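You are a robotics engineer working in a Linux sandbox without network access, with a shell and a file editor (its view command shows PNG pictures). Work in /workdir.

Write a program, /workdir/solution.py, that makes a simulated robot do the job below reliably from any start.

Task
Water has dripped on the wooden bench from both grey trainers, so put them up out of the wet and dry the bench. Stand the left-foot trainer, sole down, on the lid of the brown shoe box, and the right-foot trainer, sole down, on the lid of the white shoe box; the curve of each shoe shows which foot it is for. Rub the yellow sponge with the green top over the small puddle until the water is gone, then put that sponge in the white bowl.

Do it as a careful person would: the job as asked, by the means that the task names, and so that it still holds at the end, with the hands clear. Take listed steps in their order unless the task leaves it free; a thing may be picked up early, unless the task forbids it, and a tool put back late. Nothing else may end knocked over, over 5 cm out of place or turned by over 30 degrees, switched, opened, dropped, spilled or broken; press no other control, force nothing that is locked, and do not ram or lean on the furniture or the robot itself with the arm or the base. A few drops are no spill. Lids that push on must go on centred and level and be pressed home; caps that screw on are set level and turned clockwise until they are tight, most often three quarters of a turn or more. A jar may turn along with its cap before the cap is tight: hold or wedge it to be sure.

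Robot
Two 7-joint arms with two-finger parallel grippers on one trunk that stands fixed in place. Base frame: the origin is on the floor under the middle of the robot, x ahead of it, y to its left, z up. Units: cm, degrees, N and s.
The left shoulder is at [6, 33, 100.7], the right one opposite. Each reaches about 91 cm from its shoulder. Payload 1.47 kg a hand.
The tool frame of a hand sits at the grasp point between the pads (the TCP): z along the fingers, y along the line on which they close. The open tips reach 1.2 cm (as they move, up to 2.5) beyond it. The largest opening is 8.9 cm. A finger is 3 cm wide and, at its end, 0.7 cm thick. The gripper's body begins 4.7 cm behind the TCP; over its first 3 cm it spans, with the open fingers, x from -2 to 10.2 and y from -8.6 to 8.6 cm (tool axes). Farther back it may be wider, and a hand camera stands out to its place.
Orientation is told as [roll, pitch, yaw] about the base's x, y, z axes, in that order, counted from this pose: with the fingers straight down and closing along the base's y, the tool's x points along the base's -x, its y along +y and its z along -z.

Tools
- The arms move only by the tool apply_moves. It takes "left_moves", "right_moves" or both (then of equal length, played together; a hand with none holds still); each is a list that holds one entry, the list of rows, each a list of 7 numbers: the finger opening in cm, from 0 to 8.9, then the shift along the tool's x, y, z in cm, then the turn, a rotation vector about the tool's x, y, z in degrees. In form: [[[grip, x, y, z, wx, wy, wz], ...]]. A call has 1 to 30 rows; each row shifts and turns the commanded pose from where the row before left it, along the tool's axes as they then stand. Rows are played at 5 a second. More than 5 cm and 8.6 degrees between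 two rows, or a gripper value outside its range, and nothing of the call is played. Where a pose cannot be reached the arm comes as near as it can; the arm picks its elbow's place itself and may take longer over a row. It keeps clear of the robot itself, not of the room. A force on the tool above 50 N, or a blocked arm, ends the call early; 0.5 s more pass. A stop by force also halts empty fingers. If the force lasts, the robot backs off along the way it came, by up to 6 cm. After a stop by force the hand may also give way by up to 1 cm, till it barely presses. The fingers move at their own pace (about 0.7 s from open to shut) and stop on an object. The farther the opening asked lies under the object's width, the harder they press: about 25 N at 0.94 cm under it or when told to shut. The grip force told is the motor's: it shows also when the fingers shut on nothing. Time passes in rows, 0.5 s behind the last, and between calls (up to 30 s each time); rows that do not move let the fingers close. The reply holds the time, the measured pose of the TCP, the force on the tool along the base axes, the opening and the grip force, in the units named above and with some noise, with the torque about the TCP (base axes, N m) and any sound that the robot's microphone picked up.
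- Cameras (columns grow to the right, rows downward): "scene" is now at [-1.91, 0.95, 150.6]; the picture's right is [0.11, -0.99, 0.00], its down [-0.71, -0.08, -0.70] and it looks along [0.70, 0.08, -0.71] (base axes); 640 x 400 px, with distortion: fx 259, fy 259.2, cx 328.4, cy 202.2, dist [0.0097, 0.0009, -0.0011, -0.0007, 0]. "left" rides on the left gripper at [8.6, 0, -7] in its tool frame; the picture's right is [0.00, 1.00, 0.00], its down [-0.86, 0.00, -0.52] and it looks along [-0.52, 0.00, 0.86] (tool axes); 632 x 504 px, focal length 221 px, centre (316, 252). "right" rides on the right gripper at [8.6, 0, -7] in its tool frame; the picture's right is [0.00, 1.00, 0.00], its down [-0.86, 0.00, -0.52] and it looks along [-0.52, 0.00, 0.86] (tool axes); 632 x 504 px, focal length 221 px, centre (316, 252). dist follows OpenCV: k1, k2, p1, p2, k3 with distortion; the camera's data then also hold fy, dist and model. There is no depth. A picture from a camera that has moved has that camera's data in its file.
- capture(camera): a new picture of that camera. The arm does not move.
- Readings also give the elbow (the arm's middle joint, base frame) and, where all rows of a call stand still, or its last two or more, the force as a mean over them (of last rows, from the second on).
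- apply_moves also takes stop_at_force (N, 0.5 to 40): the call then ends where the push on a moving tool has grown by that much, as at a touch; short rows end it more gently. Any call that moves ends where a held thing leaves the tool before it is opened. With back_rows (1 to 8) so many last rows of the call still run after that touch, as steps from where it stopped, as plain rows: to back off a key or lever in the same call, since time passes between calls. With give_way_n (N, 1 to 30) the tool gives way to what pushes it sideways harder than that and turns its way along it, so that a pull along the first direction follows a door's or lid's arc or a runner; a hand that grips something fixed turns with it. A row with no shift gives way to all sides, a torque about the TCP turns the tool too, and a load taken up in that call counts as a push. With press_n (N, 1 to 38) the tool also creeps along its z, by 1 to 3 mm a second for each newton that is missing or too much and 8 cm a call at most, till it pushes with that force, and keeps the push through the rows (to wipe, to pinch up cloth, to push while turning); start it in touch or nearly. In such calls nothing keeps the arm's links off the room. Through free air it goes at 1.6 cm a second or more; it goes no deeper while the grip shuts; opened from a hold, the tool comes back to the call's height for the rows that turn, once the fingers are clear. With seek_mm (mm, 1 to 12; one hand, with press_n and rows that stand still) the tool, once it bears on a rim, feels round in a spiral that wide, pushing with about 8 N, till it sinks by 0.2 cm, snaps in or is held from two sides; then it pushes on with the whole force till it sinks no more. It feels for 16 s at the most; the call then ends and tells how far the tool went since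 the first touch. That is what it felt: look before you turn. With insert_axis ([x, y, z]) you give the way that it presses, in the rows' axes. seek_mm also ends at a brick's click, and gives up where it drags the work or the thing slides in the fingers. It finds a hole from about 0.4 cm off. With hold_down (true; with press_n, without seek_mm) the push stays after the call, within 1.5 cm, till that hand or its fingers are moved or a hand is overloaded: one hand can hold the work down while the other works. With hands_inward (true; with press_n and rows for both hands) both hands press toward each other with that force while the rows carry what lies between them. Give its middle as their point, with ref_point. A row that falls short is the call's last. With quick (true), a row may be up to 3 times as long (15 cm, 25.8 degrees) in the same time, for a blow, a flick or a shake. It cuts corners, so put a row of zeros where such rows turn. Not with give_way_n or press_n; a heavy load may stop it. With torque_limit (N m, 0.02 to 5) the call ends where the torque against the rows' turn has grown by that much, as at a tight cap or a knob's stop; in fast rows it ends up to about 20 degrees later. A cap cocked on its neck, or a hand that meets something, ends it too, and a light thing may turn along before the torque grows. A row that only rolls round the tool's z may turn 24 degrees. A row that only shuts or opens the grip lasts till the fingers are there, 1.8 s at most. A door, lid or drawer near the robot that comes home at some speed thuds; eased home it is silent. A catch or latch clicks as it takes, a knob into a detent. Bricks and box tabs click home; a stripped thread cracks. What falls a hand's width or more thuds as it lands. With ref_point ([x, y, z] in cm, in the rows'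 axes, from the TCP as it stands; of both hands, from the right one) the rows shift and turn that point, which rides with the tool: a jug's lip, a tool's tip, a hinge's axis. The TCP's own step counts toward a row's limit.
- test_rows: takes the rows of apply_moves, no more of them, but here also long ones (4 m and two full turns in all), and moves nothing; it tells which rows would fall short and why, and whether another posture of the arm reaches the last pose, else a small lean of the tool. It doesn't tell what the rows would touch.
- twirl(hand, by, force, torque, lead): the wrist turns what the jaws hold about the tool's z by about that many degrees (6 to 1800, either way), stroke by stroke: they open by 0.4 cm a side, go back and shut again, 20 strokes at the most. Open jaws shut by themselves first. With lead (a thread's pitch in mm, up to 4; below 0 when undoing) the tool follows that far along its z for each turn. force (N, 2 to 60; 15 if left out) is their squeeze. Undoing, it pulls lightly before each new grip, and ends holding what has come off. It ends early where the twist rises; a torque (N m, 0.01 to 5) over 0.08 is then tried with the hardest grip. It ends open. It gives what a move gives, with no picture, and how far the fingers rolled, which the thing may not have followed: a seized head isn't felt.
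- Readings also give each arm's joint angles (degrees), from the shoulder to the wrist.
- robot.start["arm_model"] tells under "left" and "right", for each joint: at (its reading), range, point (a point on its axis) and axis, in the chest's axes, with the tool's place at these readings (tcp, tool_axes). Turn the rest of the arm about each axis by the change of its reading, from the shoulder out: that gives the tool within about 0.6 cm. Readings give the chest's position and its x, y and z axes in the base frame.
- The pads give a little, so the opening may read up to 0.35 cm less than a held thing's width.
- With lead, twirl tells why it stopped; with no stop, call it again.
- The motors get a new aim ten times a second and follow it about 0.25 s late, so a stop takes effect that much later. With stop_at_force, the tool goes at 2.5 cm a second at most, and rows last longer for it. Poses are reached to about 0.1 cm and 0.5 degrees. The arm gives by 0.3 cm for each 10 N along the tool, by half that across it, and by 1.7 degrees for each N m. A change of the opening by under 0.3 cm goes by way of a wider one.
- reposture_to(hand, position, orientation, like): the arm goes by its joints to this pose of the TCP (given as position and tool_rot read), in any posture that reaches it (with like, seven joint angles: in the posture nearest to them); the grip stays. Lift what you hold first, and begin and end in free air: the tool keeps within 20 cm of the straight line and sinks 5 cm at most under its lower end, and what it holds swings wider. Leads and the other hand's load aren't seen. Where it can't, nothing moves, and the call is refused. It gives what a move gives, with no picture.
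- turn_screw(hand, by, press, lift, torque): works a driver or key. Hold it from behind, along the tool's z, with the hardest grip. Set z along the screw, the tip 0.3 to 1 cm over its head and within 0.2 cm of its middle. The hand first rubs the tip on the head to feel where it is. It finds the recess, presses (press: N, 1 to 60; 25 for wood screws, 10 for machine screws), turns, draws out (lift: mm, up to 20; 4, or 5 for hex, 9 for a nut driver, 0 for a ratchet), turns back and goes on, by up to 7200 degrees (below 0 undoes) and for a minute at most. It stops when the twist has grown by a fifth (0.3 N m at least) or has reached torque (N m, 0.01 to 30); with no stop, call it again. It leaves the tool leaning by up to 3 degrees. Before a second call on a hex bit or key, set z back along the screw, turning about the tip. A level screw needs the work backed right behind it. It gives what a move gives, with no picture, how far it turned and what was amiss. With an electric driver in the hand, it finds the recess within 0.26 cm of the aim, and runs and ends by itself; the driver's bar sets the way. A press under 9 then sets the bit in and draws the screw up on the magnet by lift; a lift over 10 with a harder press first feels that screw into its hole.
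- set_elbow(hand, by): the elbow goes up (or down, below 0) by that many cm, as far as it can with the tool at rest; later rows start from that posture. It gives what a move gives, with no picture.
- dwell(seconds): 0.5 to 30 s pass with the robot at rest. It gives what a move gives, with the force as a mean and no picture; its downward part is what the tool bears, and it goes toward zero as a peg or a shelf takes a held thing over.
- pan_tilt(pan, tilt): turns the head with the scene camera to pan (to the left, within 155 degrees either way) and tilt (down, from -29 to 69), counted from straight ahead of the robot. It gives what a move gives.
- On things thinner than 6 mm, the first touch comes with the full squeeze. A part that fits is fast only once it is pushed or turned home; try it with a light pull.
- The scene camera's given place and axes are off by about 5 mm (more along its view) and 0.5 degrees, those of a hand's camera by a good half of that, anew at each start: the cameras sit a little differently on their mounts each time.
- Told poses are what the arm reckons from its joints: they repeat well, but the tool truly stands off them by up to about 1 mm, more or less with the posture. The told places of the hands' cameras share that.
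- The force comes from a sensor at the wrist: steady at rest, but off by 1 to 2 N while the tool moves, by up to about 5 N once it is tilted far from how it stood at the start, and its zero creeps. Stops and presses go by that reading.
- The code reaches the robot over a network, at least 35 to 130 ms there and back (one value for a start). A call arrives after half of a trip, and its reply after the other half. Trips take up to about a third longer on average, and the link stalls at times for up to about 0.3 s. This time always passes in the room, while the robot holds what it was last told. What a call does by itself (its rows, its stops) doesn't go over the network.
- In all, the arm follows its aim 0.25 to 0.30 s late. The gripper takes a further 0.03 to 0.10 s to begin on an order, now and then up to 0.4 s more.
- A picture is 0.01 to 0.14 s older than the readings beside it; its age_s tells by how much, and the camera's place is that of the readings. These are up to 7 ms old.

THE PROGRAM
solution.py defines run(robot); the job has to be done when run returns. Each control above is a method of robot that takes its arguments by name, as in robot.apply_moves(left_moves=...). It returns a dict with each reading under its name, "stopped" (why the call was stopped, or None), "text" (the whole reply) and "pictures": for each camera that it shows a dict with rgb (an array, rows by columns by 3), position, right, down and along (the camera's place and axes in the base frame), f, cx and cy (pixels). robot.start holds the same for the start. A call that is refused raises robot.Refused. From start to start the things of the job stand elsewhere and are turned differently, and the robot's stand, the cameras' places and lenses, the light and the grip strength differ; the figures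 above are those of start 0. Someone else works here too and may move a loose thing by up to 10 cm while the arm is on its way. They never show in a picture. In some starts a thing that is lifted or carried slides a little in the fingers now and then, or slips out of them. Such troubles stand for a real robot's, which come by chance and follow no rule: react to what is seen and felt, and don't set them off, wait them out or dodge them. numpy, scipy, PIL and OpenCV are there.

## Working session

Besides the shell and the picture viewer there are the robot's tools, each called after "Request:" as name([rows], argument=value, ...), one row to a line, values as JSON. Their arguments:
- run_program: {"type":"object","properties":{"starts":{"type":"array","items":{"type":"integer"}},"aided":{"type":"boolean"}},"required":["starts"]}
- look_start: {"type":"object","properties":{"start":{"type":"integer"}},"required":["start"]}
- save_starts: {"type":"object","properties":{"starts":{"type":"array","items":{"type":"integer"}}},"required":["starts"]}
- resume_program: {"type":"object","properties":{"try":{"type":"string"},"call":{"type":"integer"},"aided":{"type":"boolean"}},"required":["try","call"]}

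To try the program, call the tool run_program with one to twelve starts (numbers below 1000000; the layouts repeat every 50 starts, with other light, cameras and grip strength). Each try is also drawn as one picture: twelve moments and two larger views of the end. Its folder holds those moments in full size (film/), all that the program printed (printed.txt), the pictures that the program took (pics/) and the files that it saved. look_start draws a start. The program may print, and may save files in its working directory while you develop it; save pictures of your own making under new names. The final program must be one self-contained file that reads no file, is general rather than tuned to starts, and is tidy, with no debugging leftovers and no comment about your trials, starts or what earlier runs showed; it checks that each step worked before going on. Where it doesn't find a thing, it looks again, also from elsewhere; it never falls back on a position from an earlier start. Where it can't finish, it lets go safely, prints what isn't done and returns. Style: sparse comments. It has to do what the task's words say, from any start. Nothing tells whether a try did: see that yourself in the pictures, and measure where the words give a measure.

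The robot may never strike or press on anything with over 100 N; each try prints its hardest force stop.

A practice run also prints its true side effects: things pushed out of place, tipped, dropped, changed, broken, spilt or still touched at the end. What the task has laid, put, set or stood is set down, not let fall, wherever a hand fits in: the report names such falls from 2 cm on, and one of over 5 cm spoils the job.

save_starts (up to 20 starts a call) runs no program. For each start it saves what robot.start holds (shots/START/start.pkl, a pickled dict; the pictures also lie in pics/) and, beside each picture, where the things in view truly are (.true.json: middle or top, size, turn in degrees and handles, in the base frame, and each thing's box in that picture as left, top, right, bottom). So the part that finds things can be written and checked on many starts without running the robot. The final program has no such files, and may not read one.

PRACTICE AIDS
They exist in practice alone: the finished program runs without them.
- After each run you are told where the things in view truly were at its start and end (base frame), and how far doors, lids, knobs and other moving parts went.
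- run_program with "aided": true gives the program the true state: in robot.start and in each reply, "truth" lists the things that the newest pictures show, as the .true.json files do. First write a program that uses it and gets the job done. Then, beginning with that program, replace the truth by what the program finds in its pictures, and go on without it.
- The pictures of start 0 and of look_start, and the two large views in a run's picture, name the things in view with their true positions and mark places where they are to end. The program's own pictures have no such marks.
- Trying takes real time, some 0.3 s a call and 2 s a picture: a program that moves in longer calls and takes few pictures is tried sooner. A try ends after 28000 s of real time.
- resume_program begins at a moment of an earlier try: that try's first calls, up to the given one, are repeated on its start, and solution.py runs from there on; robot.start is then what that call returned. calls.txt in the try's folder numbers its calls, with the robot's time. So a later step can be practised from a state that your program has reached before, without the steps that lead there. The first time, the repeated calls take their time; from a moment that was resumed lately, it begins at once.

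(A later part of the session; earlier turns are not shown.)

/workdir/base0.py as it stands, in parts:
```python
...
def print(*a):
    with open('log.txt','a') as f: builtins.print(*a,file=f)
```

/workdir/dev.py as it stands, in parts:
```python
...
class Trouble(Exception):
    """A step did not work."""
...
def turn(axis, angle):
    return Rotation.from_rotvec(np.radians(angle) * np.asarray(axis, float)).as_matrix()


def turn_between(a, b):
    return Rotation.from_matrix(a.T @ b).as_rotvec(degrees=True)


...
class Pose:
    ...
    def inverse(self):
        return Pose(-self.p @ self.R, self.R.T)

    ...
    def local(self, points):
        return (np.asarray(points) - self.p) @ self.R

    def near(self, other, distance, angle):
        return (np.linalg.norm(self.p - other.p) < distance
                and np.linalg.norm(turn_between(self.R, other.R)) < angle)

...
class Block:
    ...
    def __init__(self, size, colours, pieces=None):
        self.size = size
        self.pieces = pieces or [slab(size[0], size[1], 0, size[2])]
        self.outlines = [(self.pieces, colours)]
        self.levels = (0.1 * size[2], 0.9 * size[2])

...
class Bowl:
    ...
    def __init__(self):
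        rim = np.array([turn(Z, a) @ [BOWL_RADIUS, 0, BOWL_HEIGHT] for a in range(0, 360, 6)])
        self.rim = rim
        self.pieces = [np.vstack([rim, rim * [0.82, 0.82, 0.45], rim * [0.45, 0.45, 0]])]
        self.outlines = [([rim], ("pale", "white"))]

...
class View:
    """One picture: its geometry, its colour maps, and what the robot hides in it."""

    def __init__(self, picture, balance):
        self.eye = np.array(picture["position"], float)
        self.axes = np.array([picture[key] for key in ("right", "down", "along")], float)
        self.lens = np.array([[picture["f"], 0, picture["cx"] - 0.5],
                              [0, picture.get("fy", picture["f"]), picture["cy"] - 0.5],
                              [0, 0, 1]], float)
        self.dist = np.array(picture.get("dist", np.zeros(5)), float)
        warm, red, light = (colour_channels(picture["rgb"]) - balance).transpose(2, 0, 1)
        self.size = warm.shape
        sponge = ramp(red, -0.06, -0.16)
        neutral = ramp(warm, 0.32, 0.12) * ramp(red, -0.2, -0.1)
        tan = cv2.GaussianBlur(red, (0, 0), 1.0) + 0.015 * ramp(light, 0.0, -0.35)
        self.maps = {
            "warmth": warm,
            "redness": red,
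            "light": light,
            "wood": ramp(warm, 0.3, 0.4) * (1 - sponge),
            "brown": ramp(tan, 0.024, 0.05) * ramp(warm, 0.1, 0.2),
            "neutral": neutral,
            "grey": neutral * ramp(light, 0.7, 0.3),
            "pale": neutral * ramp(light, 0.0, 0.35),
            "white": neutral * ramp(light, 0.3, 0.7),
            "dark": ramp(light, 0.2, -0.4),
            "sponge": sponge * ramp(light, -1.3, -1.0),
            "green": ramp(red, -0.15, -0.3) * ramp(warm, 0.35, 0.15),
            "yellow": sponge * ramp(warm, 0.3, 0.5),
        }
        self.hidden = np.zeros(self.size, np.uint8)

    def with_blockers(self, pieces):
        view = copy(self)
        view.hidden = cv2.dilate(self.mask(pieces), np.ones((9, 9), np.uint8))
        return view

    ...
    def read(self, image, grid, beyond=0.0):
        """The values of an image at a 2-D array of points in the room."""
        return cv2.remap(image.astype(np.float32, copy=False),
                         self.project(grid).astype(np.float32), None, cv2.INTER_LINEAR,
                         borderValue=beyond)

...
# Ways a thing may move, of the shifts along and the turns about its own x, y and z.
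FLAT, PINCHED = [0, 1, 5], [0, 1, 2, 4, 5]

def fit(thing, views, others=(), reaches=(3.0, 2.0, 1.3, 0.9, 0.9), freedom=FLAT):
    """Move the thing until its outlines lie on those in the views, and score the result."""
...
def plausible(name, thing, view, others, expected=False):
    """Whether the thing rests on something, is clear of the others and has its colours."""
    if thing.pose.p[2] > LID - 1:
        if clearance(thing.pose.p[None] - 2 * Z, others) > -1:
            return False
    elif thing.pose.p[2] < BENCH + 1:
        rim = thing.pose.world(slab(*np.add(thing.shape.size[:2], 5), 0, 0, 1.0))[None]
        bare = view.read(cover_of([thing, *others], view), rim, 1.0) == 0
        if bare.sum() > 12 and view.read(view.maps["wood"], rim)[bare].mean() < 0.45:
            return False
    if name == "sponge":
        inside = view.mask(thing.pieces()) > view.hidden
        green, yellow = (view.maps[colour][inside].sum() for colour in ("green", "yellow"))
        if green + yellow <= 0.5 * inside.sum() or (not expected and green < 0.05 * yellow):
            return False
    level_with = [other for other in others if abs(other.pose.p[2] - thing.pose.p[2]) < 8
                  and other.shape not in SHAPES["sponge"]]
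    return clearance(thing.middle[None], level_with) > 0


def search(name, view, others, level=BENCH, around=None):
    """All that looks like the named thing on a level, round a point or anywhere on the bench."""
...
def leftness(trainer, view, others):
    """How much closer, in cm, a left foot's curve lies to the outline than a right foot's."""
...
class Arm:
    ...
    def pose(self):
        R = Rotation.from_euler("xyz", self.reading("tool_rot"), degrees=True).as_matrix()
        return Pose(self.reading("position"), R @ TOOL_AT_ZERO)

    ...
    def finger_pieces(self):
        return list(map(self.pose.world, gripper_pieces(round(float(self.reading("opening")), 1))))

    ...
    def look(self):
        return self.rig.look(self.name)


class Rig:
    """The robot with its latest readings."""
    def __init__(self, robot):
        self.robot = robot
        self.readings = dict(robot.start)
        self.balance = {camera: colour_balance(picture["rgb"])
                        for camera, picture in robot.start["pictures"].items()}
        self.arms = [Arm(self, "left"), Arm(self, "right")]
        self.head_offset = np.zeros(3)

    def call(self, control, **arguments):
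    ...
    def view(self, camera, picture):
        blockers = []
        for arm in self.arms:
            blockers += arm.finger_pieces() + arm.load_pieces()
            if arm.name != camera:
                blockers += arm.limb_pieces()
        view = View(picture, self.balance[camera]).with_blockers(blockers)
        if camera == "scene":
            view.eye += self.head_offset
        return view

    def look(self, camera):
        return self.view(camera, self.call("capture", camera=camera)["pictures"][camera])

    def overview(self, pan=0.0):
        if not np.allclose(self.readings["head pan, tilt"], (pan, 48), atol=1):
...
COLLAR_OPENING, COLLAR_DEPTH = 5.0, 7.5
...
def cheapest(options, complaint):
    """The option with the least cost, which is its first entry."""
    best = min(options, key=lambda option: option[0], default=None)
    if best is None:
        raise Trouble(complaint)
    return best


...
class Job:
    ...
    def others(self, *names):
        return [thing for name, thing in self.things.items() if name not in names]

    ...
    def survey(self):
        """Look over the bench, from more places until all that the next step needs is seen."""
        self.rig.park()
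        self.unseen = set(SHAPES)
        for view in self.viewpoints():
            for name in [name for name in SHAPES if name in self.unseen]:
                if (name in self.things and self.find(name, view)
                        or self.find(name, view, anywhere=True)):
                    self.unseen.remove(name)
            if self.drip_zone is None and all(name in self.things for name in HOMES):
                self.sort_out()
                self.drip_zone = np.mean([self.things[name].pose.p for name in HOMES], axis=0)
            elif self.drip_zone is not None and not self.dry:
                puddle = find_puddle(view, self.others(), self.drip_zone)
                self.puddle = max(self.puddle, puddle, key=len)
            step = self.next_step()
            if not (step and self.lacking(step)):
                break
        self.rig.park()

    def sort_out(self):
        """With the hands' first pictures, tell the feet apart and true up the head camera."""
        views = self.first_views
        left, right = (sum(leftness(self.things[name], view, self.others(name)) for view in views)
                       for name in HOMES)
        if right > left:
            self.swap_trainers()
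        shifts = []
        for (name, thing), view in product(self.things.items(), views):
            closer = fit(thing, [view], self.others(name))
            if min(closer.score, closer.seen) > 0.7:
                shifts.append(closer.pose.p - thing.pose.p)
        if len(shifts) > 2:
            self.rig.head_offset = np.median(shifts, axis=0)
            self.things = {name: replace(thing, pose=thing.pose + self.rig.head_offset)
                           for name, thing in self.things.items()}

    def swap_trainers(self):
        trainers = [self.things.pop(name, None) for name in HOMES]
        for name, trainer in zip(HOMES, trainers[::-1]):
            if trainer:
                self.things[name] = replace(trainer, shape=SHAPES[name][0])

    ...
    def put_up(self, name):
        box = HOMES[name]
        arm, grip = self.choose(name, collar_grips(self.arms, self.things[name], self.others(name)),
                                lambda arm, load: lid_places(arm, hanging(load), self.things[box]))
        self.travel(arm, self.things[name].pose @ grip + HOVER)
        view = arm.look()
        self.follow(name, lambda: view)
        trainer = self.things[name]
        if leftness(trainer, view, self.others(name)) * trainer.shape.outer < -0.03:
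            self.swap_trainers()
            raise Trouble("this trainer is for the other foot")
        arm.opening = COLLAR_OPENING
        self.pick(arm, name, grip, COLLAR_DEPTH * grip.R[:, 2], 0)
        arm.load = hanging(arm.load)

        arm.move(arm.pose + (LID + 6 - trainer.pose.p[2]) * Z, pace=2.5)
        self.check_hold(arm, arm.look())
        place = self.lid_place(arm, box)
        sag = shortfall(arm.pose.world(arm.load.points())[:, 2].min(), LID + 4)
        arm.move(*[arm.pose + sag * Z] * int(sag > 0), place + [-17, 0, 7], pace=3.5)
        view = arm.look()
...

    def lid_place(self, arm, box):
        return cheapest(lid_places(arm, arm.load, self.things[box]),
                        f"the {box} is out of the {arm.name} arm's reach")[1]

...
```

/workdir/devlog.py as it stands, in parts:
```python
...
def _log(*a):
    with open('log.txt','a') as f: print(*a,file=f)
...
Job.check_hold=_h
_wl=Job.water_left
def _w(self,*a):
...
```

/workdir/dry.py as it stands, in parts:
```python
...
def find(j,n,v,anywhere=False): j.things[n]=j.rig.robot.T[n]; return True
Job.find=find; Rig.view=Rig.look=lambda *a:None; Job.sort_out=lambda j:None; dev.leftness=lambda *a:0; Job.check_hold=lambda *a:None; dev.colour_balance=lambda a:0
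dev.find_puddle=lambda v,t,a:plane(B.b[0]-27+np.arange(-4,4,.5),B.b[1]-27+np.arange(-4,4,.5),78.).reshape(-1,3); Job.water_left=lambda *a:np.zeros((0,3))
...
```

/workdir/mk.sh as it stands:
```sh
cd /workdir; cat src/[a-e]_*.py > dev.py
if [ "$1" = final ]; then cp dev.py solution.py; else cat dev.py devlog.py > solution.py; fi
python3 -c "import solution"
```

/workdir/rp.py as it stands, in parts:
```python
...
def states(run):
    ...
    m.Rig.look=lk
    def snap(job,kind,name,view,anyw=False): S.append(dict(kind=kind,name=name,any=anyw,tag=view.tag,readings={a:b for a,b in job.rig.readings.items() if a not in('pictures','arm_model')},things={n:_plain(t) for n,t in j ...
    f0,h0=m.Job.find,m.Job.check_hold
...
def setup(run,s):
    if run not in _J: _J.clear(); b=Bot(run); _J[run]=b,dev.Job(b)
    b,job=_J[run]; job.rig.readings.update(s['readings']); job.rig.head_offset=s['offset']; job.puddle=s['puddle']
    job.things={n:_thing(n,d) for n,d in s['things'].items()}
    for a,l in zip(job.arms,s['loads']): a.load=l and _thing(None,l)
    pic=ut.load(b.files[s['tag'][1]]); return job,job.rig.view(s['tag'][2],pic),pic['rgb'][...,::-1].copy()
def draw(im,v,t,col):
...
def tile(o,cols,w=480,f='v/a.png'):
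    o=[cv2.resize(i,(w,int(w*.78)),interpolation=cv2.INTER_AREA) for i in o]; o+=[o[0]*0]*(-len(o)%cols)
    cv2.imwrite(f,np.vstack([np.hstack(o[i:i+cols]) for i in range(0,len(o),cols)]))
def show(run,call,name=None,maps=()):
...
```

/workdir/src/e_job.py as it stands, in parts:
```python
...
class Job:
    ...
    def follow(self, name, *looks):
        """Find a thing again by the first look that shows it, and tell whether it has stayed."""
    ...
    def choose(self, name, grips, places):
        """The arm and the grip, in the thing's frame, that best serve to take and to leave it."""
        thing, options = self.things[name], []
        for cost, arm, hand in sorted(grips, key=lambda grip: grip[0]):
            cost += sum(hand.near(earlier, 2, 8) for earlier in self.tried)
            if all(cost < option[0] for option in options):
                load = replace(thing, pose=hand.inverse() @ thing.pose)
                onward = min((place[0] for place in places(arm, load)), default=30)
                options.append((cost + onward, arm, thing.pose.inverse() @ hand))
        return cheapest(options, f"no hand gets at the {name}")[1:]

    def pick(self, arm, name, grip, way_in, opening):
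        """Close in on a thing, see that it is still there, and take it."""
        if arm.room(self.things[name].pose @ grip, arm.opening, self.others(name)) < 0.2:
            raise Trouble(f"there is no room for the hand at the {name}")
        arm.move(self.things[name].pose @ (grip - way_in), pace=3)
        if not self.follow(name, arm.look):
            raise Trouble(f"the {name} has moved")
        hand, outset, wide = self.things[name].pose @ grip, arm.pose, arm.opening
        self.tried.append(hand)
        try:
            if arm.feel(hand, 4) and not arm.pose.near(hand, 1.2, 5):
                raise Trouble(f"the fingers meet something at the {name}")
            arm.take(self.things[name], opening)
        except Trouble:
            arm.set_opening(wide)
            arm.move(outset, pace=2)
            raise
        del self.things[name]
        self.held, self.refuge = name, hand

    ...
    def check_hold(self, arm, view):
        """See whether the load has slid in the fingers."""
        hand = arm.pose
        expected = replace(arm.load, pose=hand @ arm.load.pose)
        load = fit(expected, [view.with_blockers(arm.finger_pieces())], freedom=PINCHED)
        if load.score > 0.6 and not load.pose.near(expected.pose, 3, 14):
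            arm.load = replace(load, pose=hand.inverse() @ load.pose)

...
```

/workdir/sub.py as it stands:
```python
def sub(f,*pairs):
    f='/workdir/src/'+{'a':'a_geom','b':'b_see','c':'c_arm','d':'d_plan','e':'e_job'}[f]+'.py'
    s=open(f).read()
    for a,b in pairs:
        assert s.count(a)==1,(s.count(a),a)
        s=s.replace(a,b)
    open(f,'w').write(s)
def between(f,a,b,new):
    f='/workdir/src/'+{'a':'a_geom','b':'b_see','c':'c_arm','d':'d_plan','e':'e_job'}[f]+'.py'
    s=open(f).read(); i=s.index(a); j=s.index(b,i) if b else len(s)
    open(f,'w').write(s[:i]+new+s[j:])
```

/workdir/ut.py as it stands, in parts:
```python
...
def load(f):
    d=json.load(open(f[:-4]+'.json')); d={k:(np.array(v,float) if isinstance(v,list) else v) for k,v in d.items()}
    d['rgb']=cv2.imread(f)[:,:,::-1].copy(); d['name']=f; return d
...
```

```bash
cd /workdir && cat > t_hold2.py <<'E'
from rp import *
from dev import *
np.set_printoptions(suppress=True,precision=2,linewidth=170)
R=[]
def about(hand,pose,ang,dz):
    c=pose.local(hand.p); Q=turn(Y,ang); return pose@Pose(c-Q@c+dz*Z,Q)
for run in sorted(os.path.basename(f) for g in sys.argv[1].split() for f in glob.glob(g)):
    for k,s in enumerate([s for s in states(run) if s['kind']=='hold']):
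        job,v,im=setup(run,s); arm=job.arms[s['name']=='right']; v=v.with_blockers(arm.finger_pieces()); true=arm.pose@arm.load.pose
        row=[arm.pose.p[2]>103]
        for ang in(0,-20):
            e=replace(arm.load,pose=about(arm.pose,true,ang,0))
            t=fit(e,[v],freedom=PINCHED); st=fit(e,[v],reaches=(1.3,.9,.9))
            row+=[np.linalg.norm(turn_between(e.pose.R,t.pose.R)),turn_between(true.R,t.pose.R)[1],t.score,st.score]
        R.append(row)
        if row[1]>9: print(run,s['tag'][0],np.array(row))
R=np.array(R); np.save('v/hold2.npy',R)
for k in(0,1):
    a=R[R[:,0]==k]; a=np.c_[a,a[:,3]-a[:,4],a[:,7]-a[:,8]]; print(k,len(a)); print(np.percentile(a[:,1:],[0,10,50,90,100],axis=0))
E
time python t_hold2.py 'runs/022_* runs/020_* runs/019_*'
```

```text
019_start201 14 [  1.    10.09  -9.6    0.75   0.72  10.01 -10.69   0.74   0.63]
019_start204 28 [ 0.   11.85 11.22  0.65  0.66 18.35 -1.74  0.74  0.48]
019_start209 29 [  0.    15.24  14.54   0.58   0.56  19.15 -30.53   0.55   0.55]
019_start210 29 [  0.    12.88  11.01   0.62   0.59   8.69 -14.17   0.6    0.41]
019_start215 14 [  1.     9.51  -8.68   0.72   0.61   9.62 -12.37   0.7    0.59]
020_start202 12 [ 0.   17.09 14.91  0.54  0.57 16.1  -3.91  0.57  0.53]
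022_start23 29 [ 0.   13.43 12.77  0.65  0.62 18.32 -1.79  0.62  0.38]
0 51
[[  0.49  -7.48   0.48   0.36   8.69 -30.53   0.47   0.28  -0.03  -0.07]
 [  0.89  -3.43   0.58   0.51  15.41  -5.89   0.57   0.36   0.     0.04]
 [  2.16  -1.42   0.66   0.63  18.07  -1.98   0.65   0.48   0.04   0.17]
 [  8.13   2.03   0.74   0.69  20.    -0.03   0.75   0.61   0.09   0.28]
 [ 17.09  14.91   0.77   0.73  20.49   0.4    0.77   0.67   0.17   0.37]]
1 51
[[  0.39  -9.6    0.62   0.51   6.69 -20.07   0.44   0.34  -0.04  -0.15]
 [  1.02  -5.97   0.66   0.59   8.76 -12.37   0.62   0.41   0.01   0.07]
 [  2.72  -2.37   0.74   0.67  16.25  -4.28   0.71   0.53   0.06   0.19]
 [  7.17  -0.38   0.8    0.74  19.57  -0.47   0.8    0.59   0.16   0.32]
 [ 10.09   4.5    0.83   0.78  30.64  10.43   0.83   0.68   0.29   0.4 ]]
real	4m2.097s
user	3m52.634s
sys	0m11.473s
```

```bash
cd /workdir && python - <<'E'
from sub import *
sub('b',("""        if bare.sum() > 12 and view.read(view.maps["wood"], rim)[bare].mean() < 0.45:
            return False
""","""        wood = view.read(view.maps["wood"], rim)[bare]
        if len(wood) > 12 and wood.mean() < (0.15 if expected else 0.42):
            return False
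"""))
sub('e',("""        load = fit(expected, [view.with_blockers(arm.finger_pieces())], freedom=PINCHED)
        if load.score > 0.6 and not load.pose.near(expected.pose, 3, 14):
""","""        views = [view.with_blockers(arm.finger_pieces())]
        load = fit(expected, views, freedom=PINCHED)
        unmoved = fit(expected, views, reaches=(1.3, 0.9, 0.9))
        if load.score > max(0.6, unmoved.score + 0.1) and not load.pose.near(expected.pose, 3, 14):
"""),
("""                options.append((cost + onward, arm, thing.pose.inverse() @ hand))
        return cheapest(options, f"no hand gets at the {name}")[1:]
""","""                options.append((cost + onward, arm, hand))
        _, arm, hand = cheapest(options, f"no hand gets at the {name}")
        self.tried.append(hand)
        return arm, thing.pose.inverse() @ hand
"""),
("""        if not self.follow(name, arm.look):
            raise Trouble(f"the {name} has moved")
""","""        if not self.follow(name, arm.look):
            raise Trouble(f"the {name} has moved")
"""),
("""        self.tried.append(hand)
        try:
""","""        try:
"""))
E
grep -n "self.follow(" src/e_job.py; python - <<'E'
import glob,re,collections,numpy as np
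G=collections.defaultdict(list)
for f in glob.glob('/workdir/runs/019_*/log.txt')+glob.glob('/workdir/runs/02[02]_*/log.txt'):
    cam=None;z=0
    for l in open(f):
        m=re.match(r'#(\d+) \S+ (\w+)',l)
        if m:
            cam=m[2]; n=m[1]
            q=re.search(r'\((\S+) (\S+) (\S+) h',l)
            if q: z=float(q[3])
        m=re.match(r'\s+find (\w+(?: box| trainer)?) (ANY)? ?(.*)',l)
        if m:
            s=re.search(r'(\S+) h\S+ t\S+ s(\S+) v(\S+)',m[3])
            key=(m[1].replace('left ','').replace('right ',''),'scene' if cam=='scene' else 'hand',('park' if z>115 else 'hi' if z>95 else 'lo'),m[2])
            G[key].append((float(s[2]) if s else -1,float(s[3]) if s else -1,f[14:17]+f[23:-8]+'#'+n))
for k in sorted(G,key=str):
    a=[x for x in G[k] if x[0]>0]; miss=[x[2] for x in G[k] if x[0]<0]
    if a: print(k,len(G[k]),'score',np.percentile([x[0] for x in a],[0,10,50]).round(2),'seen',min(x[1] for x in a),'worst',min(a)[2],'miss',len(miss),miss[:4])
    else: print(k,len(G[k]),miss)
E
```

```text
178:        if not self.follow(name, arm.look):
228:        self.follow(name, lambda: view)
248:            if self.follow(box, self.rig.overview, arm.look):
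298:        self.follow("sponge", arm.look)
309:        if not self.follow("sponge", arm.look):
324:        self.follow("sponge", arm.look, self.rig.overview)
369:        self.follow("bowl", arm.look, self.rig.overview)
373:            if self.follow("bowl", arm.look, self.rig.overview):
382:        self.follow("sponge", arm.look, self.rig.overview)
('bowl', 'hand', 'hi', None) 27 score [0.66 0.91 0.99] seen 0.75 worst 020256#56 miss 0 []
('bowl', 'hand', 'lo', None) 27 score [0.65 0.9  1.  ] seen 0.65 worst 020256#58 miss 0 []
('bowl', 'scene', 'park', 'ANY') 26 score [0.86 0.9  0.95] seen 0.93 worst 020212#4 miss 0 []
('bowl', 'scene', 'park', None) 86 score [0.75 0.81 0.96] seen 0.92 worst 020212#73 miss 0 []
('brown box', 'hand', 'hi', None) 26 score [0.84 0.88 0.94] seen 0.46 worst 020250#14 miss 5 ['019208#14', '019206#14', '020256#14', '02224#14']
('brown box', 'scene', 'hi', None) 26 score [0.72 0.76 0.82] seen 0.54 worst 019200#16 miss 0 []
('brown box', 'scene', 'park', 'ANY') 26 score [0.69 0.72 0.78] seen 1.0 worst 019204#3 miss 0 []
('brown box', 'scene', 'park', None) 86 score [0.62 0.72 0.82] seen 0.53 worst 019219#21 miss 0 []
('sponge', 'hand', 'hi', None) 75 score [0.86 0.91 0.96] seen 1.0 worst 020218#47 miss 0 []
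('sponge', 'hand', 'lo', None) 39 score [0.68 0.78 0.9 ] seen 0.32 worst 020218#42 miss 0 []
('sponge', 'scene', 'park', 'ANY') 26 score [0.89 0.9  0.94] seen 1.0 worst 020217#4 miss 0 []
('sponge', 'scene', 'park', None) 86 score [0.92 0.95 0.97] seen 1.0 worst 019219#67 miss 0 []
('trainer', 'hand', 'hi', None) 57 score [0.75 0.79 0.9 ] seen 0.88 worst 019204#5 miss 0 []
('trainer', 'hand', 'lo', None) 57 score [0.53 0.7  0.86] seen 0.7 worst 020256#8 miss 5 ['02224#25', '02224#31', '02224#37', '02224#43']
('trainer', 'scene', 'park', 'ANY') 52 score [0.71 0.82 0.94] seen 1.0 worst 019201#4 miss 0 []
('trainer', 'scene', 'park', None) 172 score [0.61 0.66 0.81] seen 0.77 worst 019206#38 miss 0 []
('white box', 'hand', 'hi', None) 25 score [0.8  0.81 0.86] seen 0.47 worst 020211#31 miss 1 ['020269#31']
('white box', 'scene', 'hi', None) 25 score [0.88 0.98 0.99] seen 0.51 worst 019213#33 miss 0 []
('white box', 'scene', 'park', 'ANY') 26 score [0.8  0.89 0.94] seen 1.0 worst 019213#4 miss 0 []
('white box', 'scene', 'park', None) 86 score [0.85 0.93 0.98] seen 0.49 worst 020256#21 miss 0 []
```

```bash
cd /workdir && python - <<'E'
from rp import *
o=show('020_start256',8,None,('neutral','dark'))+show('020_start256',56,None,('pale','white'))+show('019_start206',8,None,('neutral','dark'))
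tile(o,3,420)
E
```

```text
(no output)
```

View /workdir/v/a.png

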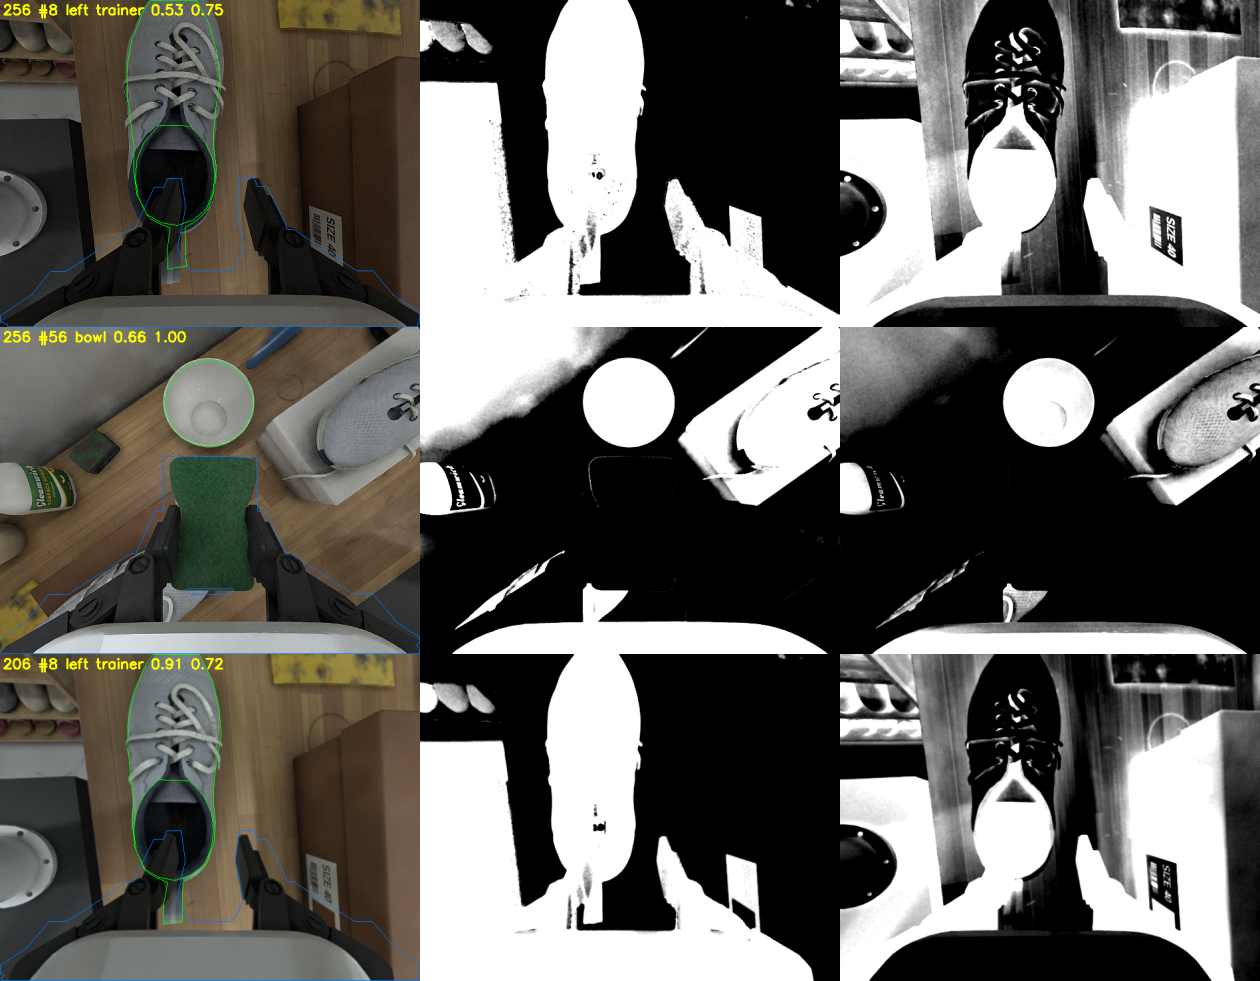

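```bash
cd /workdir && cat runs/020_start256/pics/000_left.json; echo; cat runs/020_start256/pics/000_right.json; echo; cat runs/019_start206/pics/000_left.json; echo; cat ut.py | head -30; python - <<'E'
import glob,json,cv2,collections
for f in sorted(glob.glob('/workdir/runs/02[01]_*/pics/000_left.json')):
    o=[]
    for c in('left','right','scene'):
        j=json.load(open(f.replace('left',c))); o.append((j['f'],j.get('dist',[0])[0],j.get('model'),cv2.imread(f.replace('left',c)[:-4]+'png').shape[:2]))
    print(f[14:26],o)
E
```

```text
{"position": [25.9, 18.47, 119.36], "right": [0.0046, 1.0, 0.0025], "down": [0.854, -0.0053, 0.5201], "along": [0.5201, -0.0003, -0.8541], "f": 220.9, "cx": 316.0, "cy": 252.0, "age_s": 0.096}
{"position": [28.53, -12.06, 119.94], "right": [0.0019, 1.0, 0.0024], "down": [0.8557, -0.0029, 0.5175], "along": [0.5175, 0.0011, -0.8557], "f": 220.9, "cx": 316.0, "cy": 252.0, "age_s": 0.112}
{"position": [27.59, 14.94, 121.87], "right": [-0.0031, 1.0, 0.0001], "down": [0.8551, 0.0026, 0.5185], "along": [0.5185, 0.0017, -0.8551], "f": 220.9, "cx": 316.0, "cy": 252.0, "age_s": 0.036}
import cv2,json,glob,numpy as np
from scipy.spatial.transform import Rotation as Rot
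def load(f):
    d=json.load(open(f[:-4]+'.json')); d={k:(np.array(v,float) if isinstance(v,list) else v) for k,v in d.items()}
    d['rgb']=cv2.imread(f)[:,:,::-1].copy(); d['name']=f; return d
def proj(c,P):
    q=(np.asarray(P,float)-c['position'])@np.array([c['right'],c['down'],c['along']]).T
    z=np.maximum(q[...,2],1e-3); x=q[...,0]/z; y=q[...,1]/z
    if 'dist' in c:
        k1,k2,p1,p2,k3=c['dist']; r=np.minimum(x*x+y*y,4); g=1+r*(k1+r*(k2+r*k3))
        x,y=x*g+2*p1*x*y+p2*(r+2*x*x),y*g+p1*(r+2*y*y)+2*p2*x*y
    return np.stack([c['cx']+c['f']*x,c['cy']+c.get('fy',c['f'])*y],-1)-0.5
def rz(d): return Rot.from_euler('z',d,degrees=True).as_matrix()
def warm(rgb,s=0.7):
    L=np.log(cv2.GaussianBlur(rgb.astype(np.float32),(0,0),s)+6); return L[...,0]-L[...,2]
def ortho(c,ctr,half,z=78,st=0.1):
    X,Y=np.meshgrid(np.arange(half[0],-half[0],-st)+ctr[0],np.arange(half[1],-half[1],-st)+ctr[1],indexing='ij')
    u=proj(c,np.stack([X,Y,X*0+z],-1)).astype(np.float32); return cv2.remap(c['rgb'],u[...,0],u[...,1],cv2.INTER_LINEAR)
def truth(i):
    T={}
    for f in glob.glob(f'shots/{i}/pics/*.true.json'):
        for t in json.load(open(f))['things']: T[(t['name'],t['centre'][1])]=t
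    g=lambda n:[T[k] for k in sorted(T,reverse=True) if k[0]==n]
    sp=g('sponge')[0]; k=np.array(sp['corners'])[:,:2]; e=max((k[1]-k[0],k[2]-k[1]),key=np.linalg.norm); sp['yaw']=np.degrees(np.arctan2(e[1],e[0]))
    return dict(shoes=g('trainer'),lids=g('box lid'),sponge=sp,bowl=g('serving bowl')[0])
020_start202 [(220.9, 0, None, (504, 632)), (220.9, 0, None, (504, 632)), (276.9, 0.0097, 'radial', (400, 640))]
020_start203 [(220.9, 0, None, (504, 632)), (220.9, 0, None, (504, 632)), (306.0, 0.0097, 'radial', (400, 640))]
020_start211 [(220.9, 0, None, (504, 632)), (220.9, 0, None, (504, 632)), (246.7, 0.0097, 'radial', (400, 640))]
020_start212 [(220.9, 0, None, (504, 632)), (220.9, 0, None, (504, 632)), (283.3, 0.0097, 'radial', (400, 640))]
020_start214 [(220.9, 0, None, (504, 632)), (220.9, 0, None, (504, 632)), (272.7, 0.0097, 'radial', (400, 640))]
020_start216 [(220.9, 0, None, (504, 632)), (220.9, 0, None, (504, 632)), (242.7, 0.0097, 'radial', (400, 640))]
020_start217 [(220.9, 0, None, (504, 632)), (220.9, 0, None, (504, 632)), (245.9, 0.0097, 'radial', (400, 640))]
020_start218 [(220.9, 0, None, (504, 632)), (220.9, 0, None, (504, 632)), (276.4, 0.0097, 'radial', (400, 640))]
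020_start250 [(220.9, 0, None, (504, 632)), (220.9, 0, None, (504, 632)), (274.2, 0.0097, 'radial', (400, 640))]
020_start256 [(220.9, 0, None, (504, 632)), (220.9, 0, None, (504, 632)), (274.2, 0.0097, 'radial', (400, 640))]
020_start258 [(220.9, 0, None, (504, 632)), (220.9, 0, None, (504, 632)), (324.4, 0.0097, 'radial', (400, 640))]
020_start269 [(220.9, 0, None, (504, 632)), (220.9, 0, None, (504, 632)), (255.1, 0.0097, 'radial', (400, 640))]
021_start20/ [(220.9, 0, None, (504, 632)), (220.9, 0, None, (504, 632)), (270.1, 0.0097, 'radial', (400, 640))]
021_start21/ [(220.9, 0, None, (504, 632)), (220.9, 0, None, (504, 632)), (313.6, 0.0097, 'radial', (400, 640))]
021_start22/ [(220.9, 0, None, (504, 632)), (220.9, 0, None, (504, 632)), (313.4, 0.0097, 'radial', (400, 640))]
021_start23/ [(220.9, 0, None, (504, 632)), (220.9, 0, None, (504, 632)), (263.8, 0.0097, 'radial', (400, 640))]
021_start24/ [(220.9, 0, None, (504, 632)), (220.9, 0, None, (504, 632)), (242.0, 0.0097, 'radial', (400, 640))]
021_start25/ [(220.9, 0, None, (504, 632)), (220.9, 0, None, (504, 632)), (259.8, 0.0097, 'radial', (400, 640))]
021_start26/ [(220.9, 0, None, (504, 632)), (220.9, 0, None, (504, 632)), (303.9, 0.0097, 'radial', (400, 640))]
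021_start27/ [(220.9, 0, None, (504, 632)), (220.9, 0, None, (504, 632)), (322.5, 0.0097, 'radial', (400, 640))]
021_start28/ [(220.9, 0, None, (504, 632)), (220.9, 0, None, (504, 632)), (293.2, 0.0097, 'radial', (400, 640))]
021_start29/ [(220.9, 0, None, (504, 632)), (220.9, 0, None, (504, 632)), (288.0, 0.0097, 'radial', (400, 640))]
```

```bash
cd /workdir && cat > t_cam.py <<'E'
import glob,json,cv2,numpy as np,pickle,re
seen={}
for f in sorted(glob.glob('runs/*/pics/000_left.png')):
    if re.search(r'runs/(016|017|023)',f): continue
    seen.setdefault(int(re.search(r'start(\d+)',f)[1]),f)
R=[]
for n,f in sorted(seen.items()):
    for c in('left','right'):
        g=np.log(cv2.GaussianBlur(cv2.imread(f.replace('left',c),0).astype(np.float32),(0,0),1)+6)
        ref=np.median(g[490:,250:380]); d=(g<ref-0.75).astype(np.uint8)
        d=cv2.morphologyEx(d,cv2.MORPH_OPEN,np.ones((5,5),np.uint8)); k,lab=cv2.connectedComponents(d); t=[]
        for x0,x1 in((150,260),(372,482)):
            w=lab[330:400,x0:x1]
            if not w.any(): continue
            ys,xs=np.nonzero(lab[:,x0:x1]==np.bincount(w[w>0]).argmax()); top=ys.min(); s=ys<top+45
            t+=[x0+(xs[s].max() if x0<300 else xs[s].min()),top]
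        if len(t)==4 and abs(t[1]-t[3])<8 and t[1]>260: R.append((n,c=='left',t[2]-t[0],(t[2]+t[0])/2,(t[1]+t[3])/2))
R=np.array(R,float); np.set_printoptions(suppress=True,precision=1); print(len(R),'of',2*len(seen))
print(np.percentile(R[:,2:],[0,2,16,50,84,98,100],axis=0)); o=np.argsort(R[:,2]); print(R[o[:5]]); print(R[o[-6:]])
E
python t_cam.py
```

```text
63 of 184
[[113.  296.5 276. ]
 [113.  297.6 280.1]
 [113.  301.5 286.4]
 [141.  307.  290.5]
 [156.2 316.  295.5]
 [169.8 327.1 297.4]
 [176.  329.5 298. ]]
[[  7.    1.  113.  315.5 290. ]
 [154.    1.  113.  315.5 287.5]
 [155.    1.  113.  315.5 296.5]
 [114.    1.  113.  315.5 287. ]
 [205.    1.  113.  315.5 288. ]]
[[208.    1.  167.  317.5 295.5]
 [ 24.    1.  167.  317.5 294.5]
 [108.    1.  168.  315.  288. ]
 [202.    1.  169.  315.5 293.5]
 [ 60.    1.  170.  319.  294. ]
 [158.    1.  176.  317.  290. ]]
```

```bash
cd /workdir && cat > t_cam2.py <<'E'
from rp import *
from dev import *
np.set_printoptions(suppress=True,precision=2,linewidth=170)
for run in sorted(os.path.basename(f) for g in sys.argv[1].split() for f in glob.glob(g)):
    o={'left':[],'right':[]}
    for s in states(run):
        if s['kind']=='find' and s['tag'][2]!='scene' and ('trainer' in s['name'] or s['name']=='bowl') and len(o[s['tag'][2]])<3:
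            job,v,im=setup(run,s); t=fit(job.things[s['name']],[v],job.others(s['name']),freedom=[0,1,2,5]); t=fit(t,[v],job.others(s['name']),(.9,.9),freedom=[0,1,2,5])
            o[s['tag'][2]].append('%5.2f/%.2f'%(t.pose.p[2]-78,t.score))
    print(run[9:],'L',' '.join(o['left']).ljust(33),'R',*o['right'])
E
time python t_cam2.py 'runs/019_* runs/020_* runs/015_* runs/022_*'
```

```text
102 L  0.31/0.87  0.30/0.89  0.50/0.98  R  0.02/0.88 -0.04/0.89
106 L  0.65/0.89  0.80/0.87  0.81/0.87  R  0.50/0.88  0.47/0.86
110 L  0.21/0.87  0.26/0.90  0.37/0.99  R  0.55/0.86  0.49/0.78
117 L -0.20/0.87 -0.23/0.88             R  0.74/0.87  0.82/0.83  0.69/0.99
150 L  0.27/0.87  0.28/0.88  0.33/0.99  R  0.53/0.88  0.50/0.89
151 L  0.52/0.88  0.53/0.89  0.50/0.85  R  0.64/0.86  0.57/0.78  0.71/0.98
153 L  0.39/0.87  0.43/0.88             R  0.81/0.88  0.82/0.83  0.74/0.98
155 L  0.52/0.86  0.50/0.90  0.74/0.99  R -0.18/0.89 -0.28/0.90
157 L  0.32/0.87  0.39/0.76             R  1.00/0.88  1.02/0.90  0.99/0.99
159 L  0.87/0.87  0.92/0.82  0.95/0.99  R  0.08/0.89  0.05/0.91
163 L  0.58/0.85  0.54/0.87  0.66/0.98  R  0.18/0.88  0.17/0.91
169 L -0.19/0.87 -0.18/0.90 -0.22/0.88  R  0.47/0.86  0.29/0.90  0.50/0.99
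200 L  0.19/0.87  0.24/0.89  0.47/0.99  R  0.20/0.88  0.16/0.88
201 L -0.11/0.88 -0.11/0.90  0.16/0.98  R  0.09/0.87 -0.04/0.80
204 L  0.54/0.76  0.70/0.82             R  0.36/0.89  0.33/0.79  0.55/0.98
205 L -0.00/0.89  0.09/0.89             R  1.01/0.87  1.08/0.83  0.89/0.99
206 L  0.09/0.88  0.11/0.87  0.62/0.98  R -0.09/0.87 -0.14/0.81
207 L  0.47/0.88  0.47/0.79             R  0.33/0.88  0.31/0.90  0.29/0.99
208 L  0.33/0.88  0.38/0.86  0.54/0.99  R  0.60/0.89  0.58/0.87
209 L -0.06/0.88  0.10/0.84 -0.02/0.99  R  0.63/0.88  0.63/0.87
210 L -0.10/0.88 -0.11/0.90  0.09/0.99  R  0.69/0.84  0.65/0.61
213 L  0.17/0.85  0.25/0.87  0.17/0.99  R  0.81/0.89  0.81/0.91
215 L  0.27/0.88  0.37/0.89  0.30/0.98  R  0.24/0.89  0.26/0.88
219 L -0.07/0.88 -0.02/0.89             R  0.66/0.84  0.49/0.86  0.54/0.87
202 L  0.46/0.88  0.51/0.89  0.66/0.98  R  0.59/0.89  0.60/0.91
203 L -0.47/0.88 -0.41/0.88             R -0.19/0.87 -0.19/0.82 -0.29/0.99
211 L  0.09/0.89  0.16/0.90  0.29/0.98  R -0.16/0.88 -0.24/0.83
212 L  0.33/0.86  0.37/0.88             R  0.21/0.79  0.19/0.84  0.19/0.98
214 L  0.04/0.87  0.10/0.89  0.38/0.98  R  0.44/0.89  0.44/0.90
216 L  0.49/0.88  0.59/0.90  0.82/0.98  R -0.06/0.89 -0.12/0.88
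217 L  0.30/0.88  0.37/0.89             R -0.16/0.87  0.01/0.80 -0.33/0.99
218 L -0.21/0.89 -0.19/0.89             R  0.16/0.89  0.17/0.79  0.34/0.99
250 L -0.09/0.88 -0.05/0.90  0.23/0.98  R  0.11/0.88  0.02/0.89
256 L  1.16/0.89  1.31/0.86  1.62/0.98  R  0.56/0.88  0.51/0.77
258 L -0.08/0.88 -0.02/0.90  0.08/0.99  R -0.03/0.88 -0.08/0.80
269 L  0.91/0.87  0.93/0.90             R  0.33/0.85  0.29/0.89  0.67/0.98
23 L  0.16/0.86  0.23/0.89  0.42/0.99  R  0.87/0.82  0.83/0.89
24 L  0.26/0.88  0.31/0.83  0.39/0.99  R  0.13/0.75  0.05/0.66  0.10/0.76
real	0m24.583s
user	0m22.878s
sys	0m1.049s
```

```bash
cd /workdir && python - <<'E'
from sub import *
sub('b',("FLAT, PINCHED = [0, 1, 5], [0, 1, 2, 4, 5]","FLAT, FLOATING, PINCHED = [0, 1, 5], [0, 1, 2, 5], [0, 1, 2, 4, 5]"))
sub('c',("        self.head_offset = np.zeros(3)\n","        self.offsets = {camera: np.zeros(3) for camera in self.balance}\n"),
("""        view = View(picture, self.balance[camera]).with_blockers(blockers)
        if camera == "scene":
            view.eye += self.head_offset
        return view
""","""        view = View(picture, self.balance[camera])
        view.eye += self.offsets[camera] @ view.axes
        return view.with_blockers(blockers)

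    def true_up(self, camera, view, shift):
        \"\"\"Correct a camera's given place, in this view and in all later ones.\"\"\"
        self.offsets[camera] += view.axes @ shift
        view.eye += shift
"""))
sub('e',("                self.sort_out()\n","                self.sort_out(view)\n"),
("    def sort_out(self):\n","    def sort_out(self, overview):\n"),
("""        if len(shifts) > 2:
            self.rig.head_offset = np.median(shifts, axis=0)
            self.things = {name: replace(thing, pose=thing.pose + self.rig.head_offset)
""","""        if len(shifts) > 2:
            shift = np.median(shifts, axis=0)
            self.rig.true_up(view, shift)
            self.things = {name: replace(thing, pose=thing.pose + shift)
"""),
("""        if not self.follow(name, arm.look):
""","""        if not self.follow(name, arm.look, self.rig.overview):
"""),
("""        view = arm.look()
        self.follow(name, lambda: view)
        trainer = self.things[name]
        if leftness(trainer, view, self.others(name)) * trainer.shape.outer < -0.03:
            self.swap_trainers()
            raise Trouble("this trainer is for the other foot")
        arm.opening = COLLAR_OPENING
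""","""        trainer = self.inspect(name, arm.look())
        arm.opening = COLLAR_OPENING
"""),
("""    def lid_place(self, arm, box):
""","""    def inspect(self, name, view):
        \"\"\"From close above, make sure of a trainer's foot, and true up the camera by its size.\"\"\"
        self.follow(name, lambda: view, self.rig.overview)
        trainer, others = self.things[name], self.others(name)
        loose = fit(trainer, [view], others, freedom=FLOATING)
        if min(loose.score, loose.seen) > 0.7:
            along = view.axes[2]
            self.rig.true_up(view, along * (trainer.pose.p[2] - loose.pose.p[2]) / along[2])
        if leftness(trainer, view, others) * trainer.shape.outer < -0.03:
            self.swap_trainers()
            raise Trouble("this trainer is for the other foot")
        return trainer

    def lid_place(self, arm, box):
"""),
("""        self.follow("sponge", arm.look)
""","""        self.follow("sponge", arm.look, self.rig.overview)
"""),
("""        if not self.follow("sponge", arm.look):
""","""        if not self.follow("sponge", arm.look, self.rig.overview):
"""))
sub('e',("            self.rig.true_up(view, shift)\n            self.things =","            self.rig.true_up(overview, shift)\n            self.things ="))
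sub('c',("    def true_up(self, camera, view, shift):","    def true_up(self, view, shift):"),("self.offsets[camera] += view.axes @ shift","self.offsets[view.camera] += view.axes @ shift"),
("View(picture, self.balance[camera])","View(camera, picture, self.balance[camera])"))
sub('b',("""    def __init__(self, picture, balance):
""","""    def __init__(self, camera, picture, balance):
        self.camera = camera
"""))
s=open('rp.py').read()
s=s.replace("offset=job.rig.head_offset.copy()","offset=job.rig.head_offset.copy() if hasattr(job.rig,'head_offset') else {c:o.copy() for c,o in job.rig.offsets.items()}")
s=s.replace("job.rig.head_offset=s['offset']; ","")
s=s.replace("pic=ut.load(b.files[s['tag'][1]]); return","pic=ut.load(b.files[s['tag'][1]]); o=s['offset']\n    job.rig.offsets={c:x.copy() for c,x in o.items()} if isinstance(o,dict) else dict(left=np.zeros(3),right=np.zeros(3),scene=np.array([pic[k] for k in('right','down','along')])@o)\n    return")
open('rp.py','w').write(s)
s=open('dry.py').read()
s=s.replace("Job.sort_out=lambda j:None;","Job.sort_out=lambda j,v:None; Job.inspect=lambda j,n,v:j.things[n];")
open('dry.py','w').write(s)
s=open('devlog.py').read()
s=s.replace("_wl=Job.water_left","_tu=Rig.true_up\ndef _u(self,v,s): _tu(self,v,s); _log('    true_up',v.camera,self.offsets[v.camera].round(2))\nRig.true_up=_u\n_wl=Job.water_left")
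open('devlog.py','w').write(s)
E
sh mk.sh; awk 'length>100{print FILENAME": "FNR}' dev.py; grep -n "head_offset" dev.py; sed -n '/def sort_out/,/def swap/p' dev.py; python dry.py '[0]' '[1,2]'
```

```text
    def sort_out(self, overview):
        """With the hands' first pictures, tell the feet apart and true up the head camera."""
        views = self.first_views
        left, right = (sum(leftness(self.things[name], view, self.others(name)) for view in views)
                       for name in HOMES)
        if right > left:
            self.swap_trainers()
        shifts = []
        for (name, thing), view in product(self.things.items(), views):
            closer = fit(thing, [view], self.others(name))
            if min(closer.score, closer.seen) > 0.7:
                shifts.append(closer.pose.p - thing.pose.p)
        if len(shifts) > 2:
            shift = np.median(shifts, axis=0)
            self.rig.true_up(overview, shift)
            self.things = {name: replace(thing, pose=thing.pose + shift)
                           for name, thing in self.things.items()}

    def swap_trainers(self):
```

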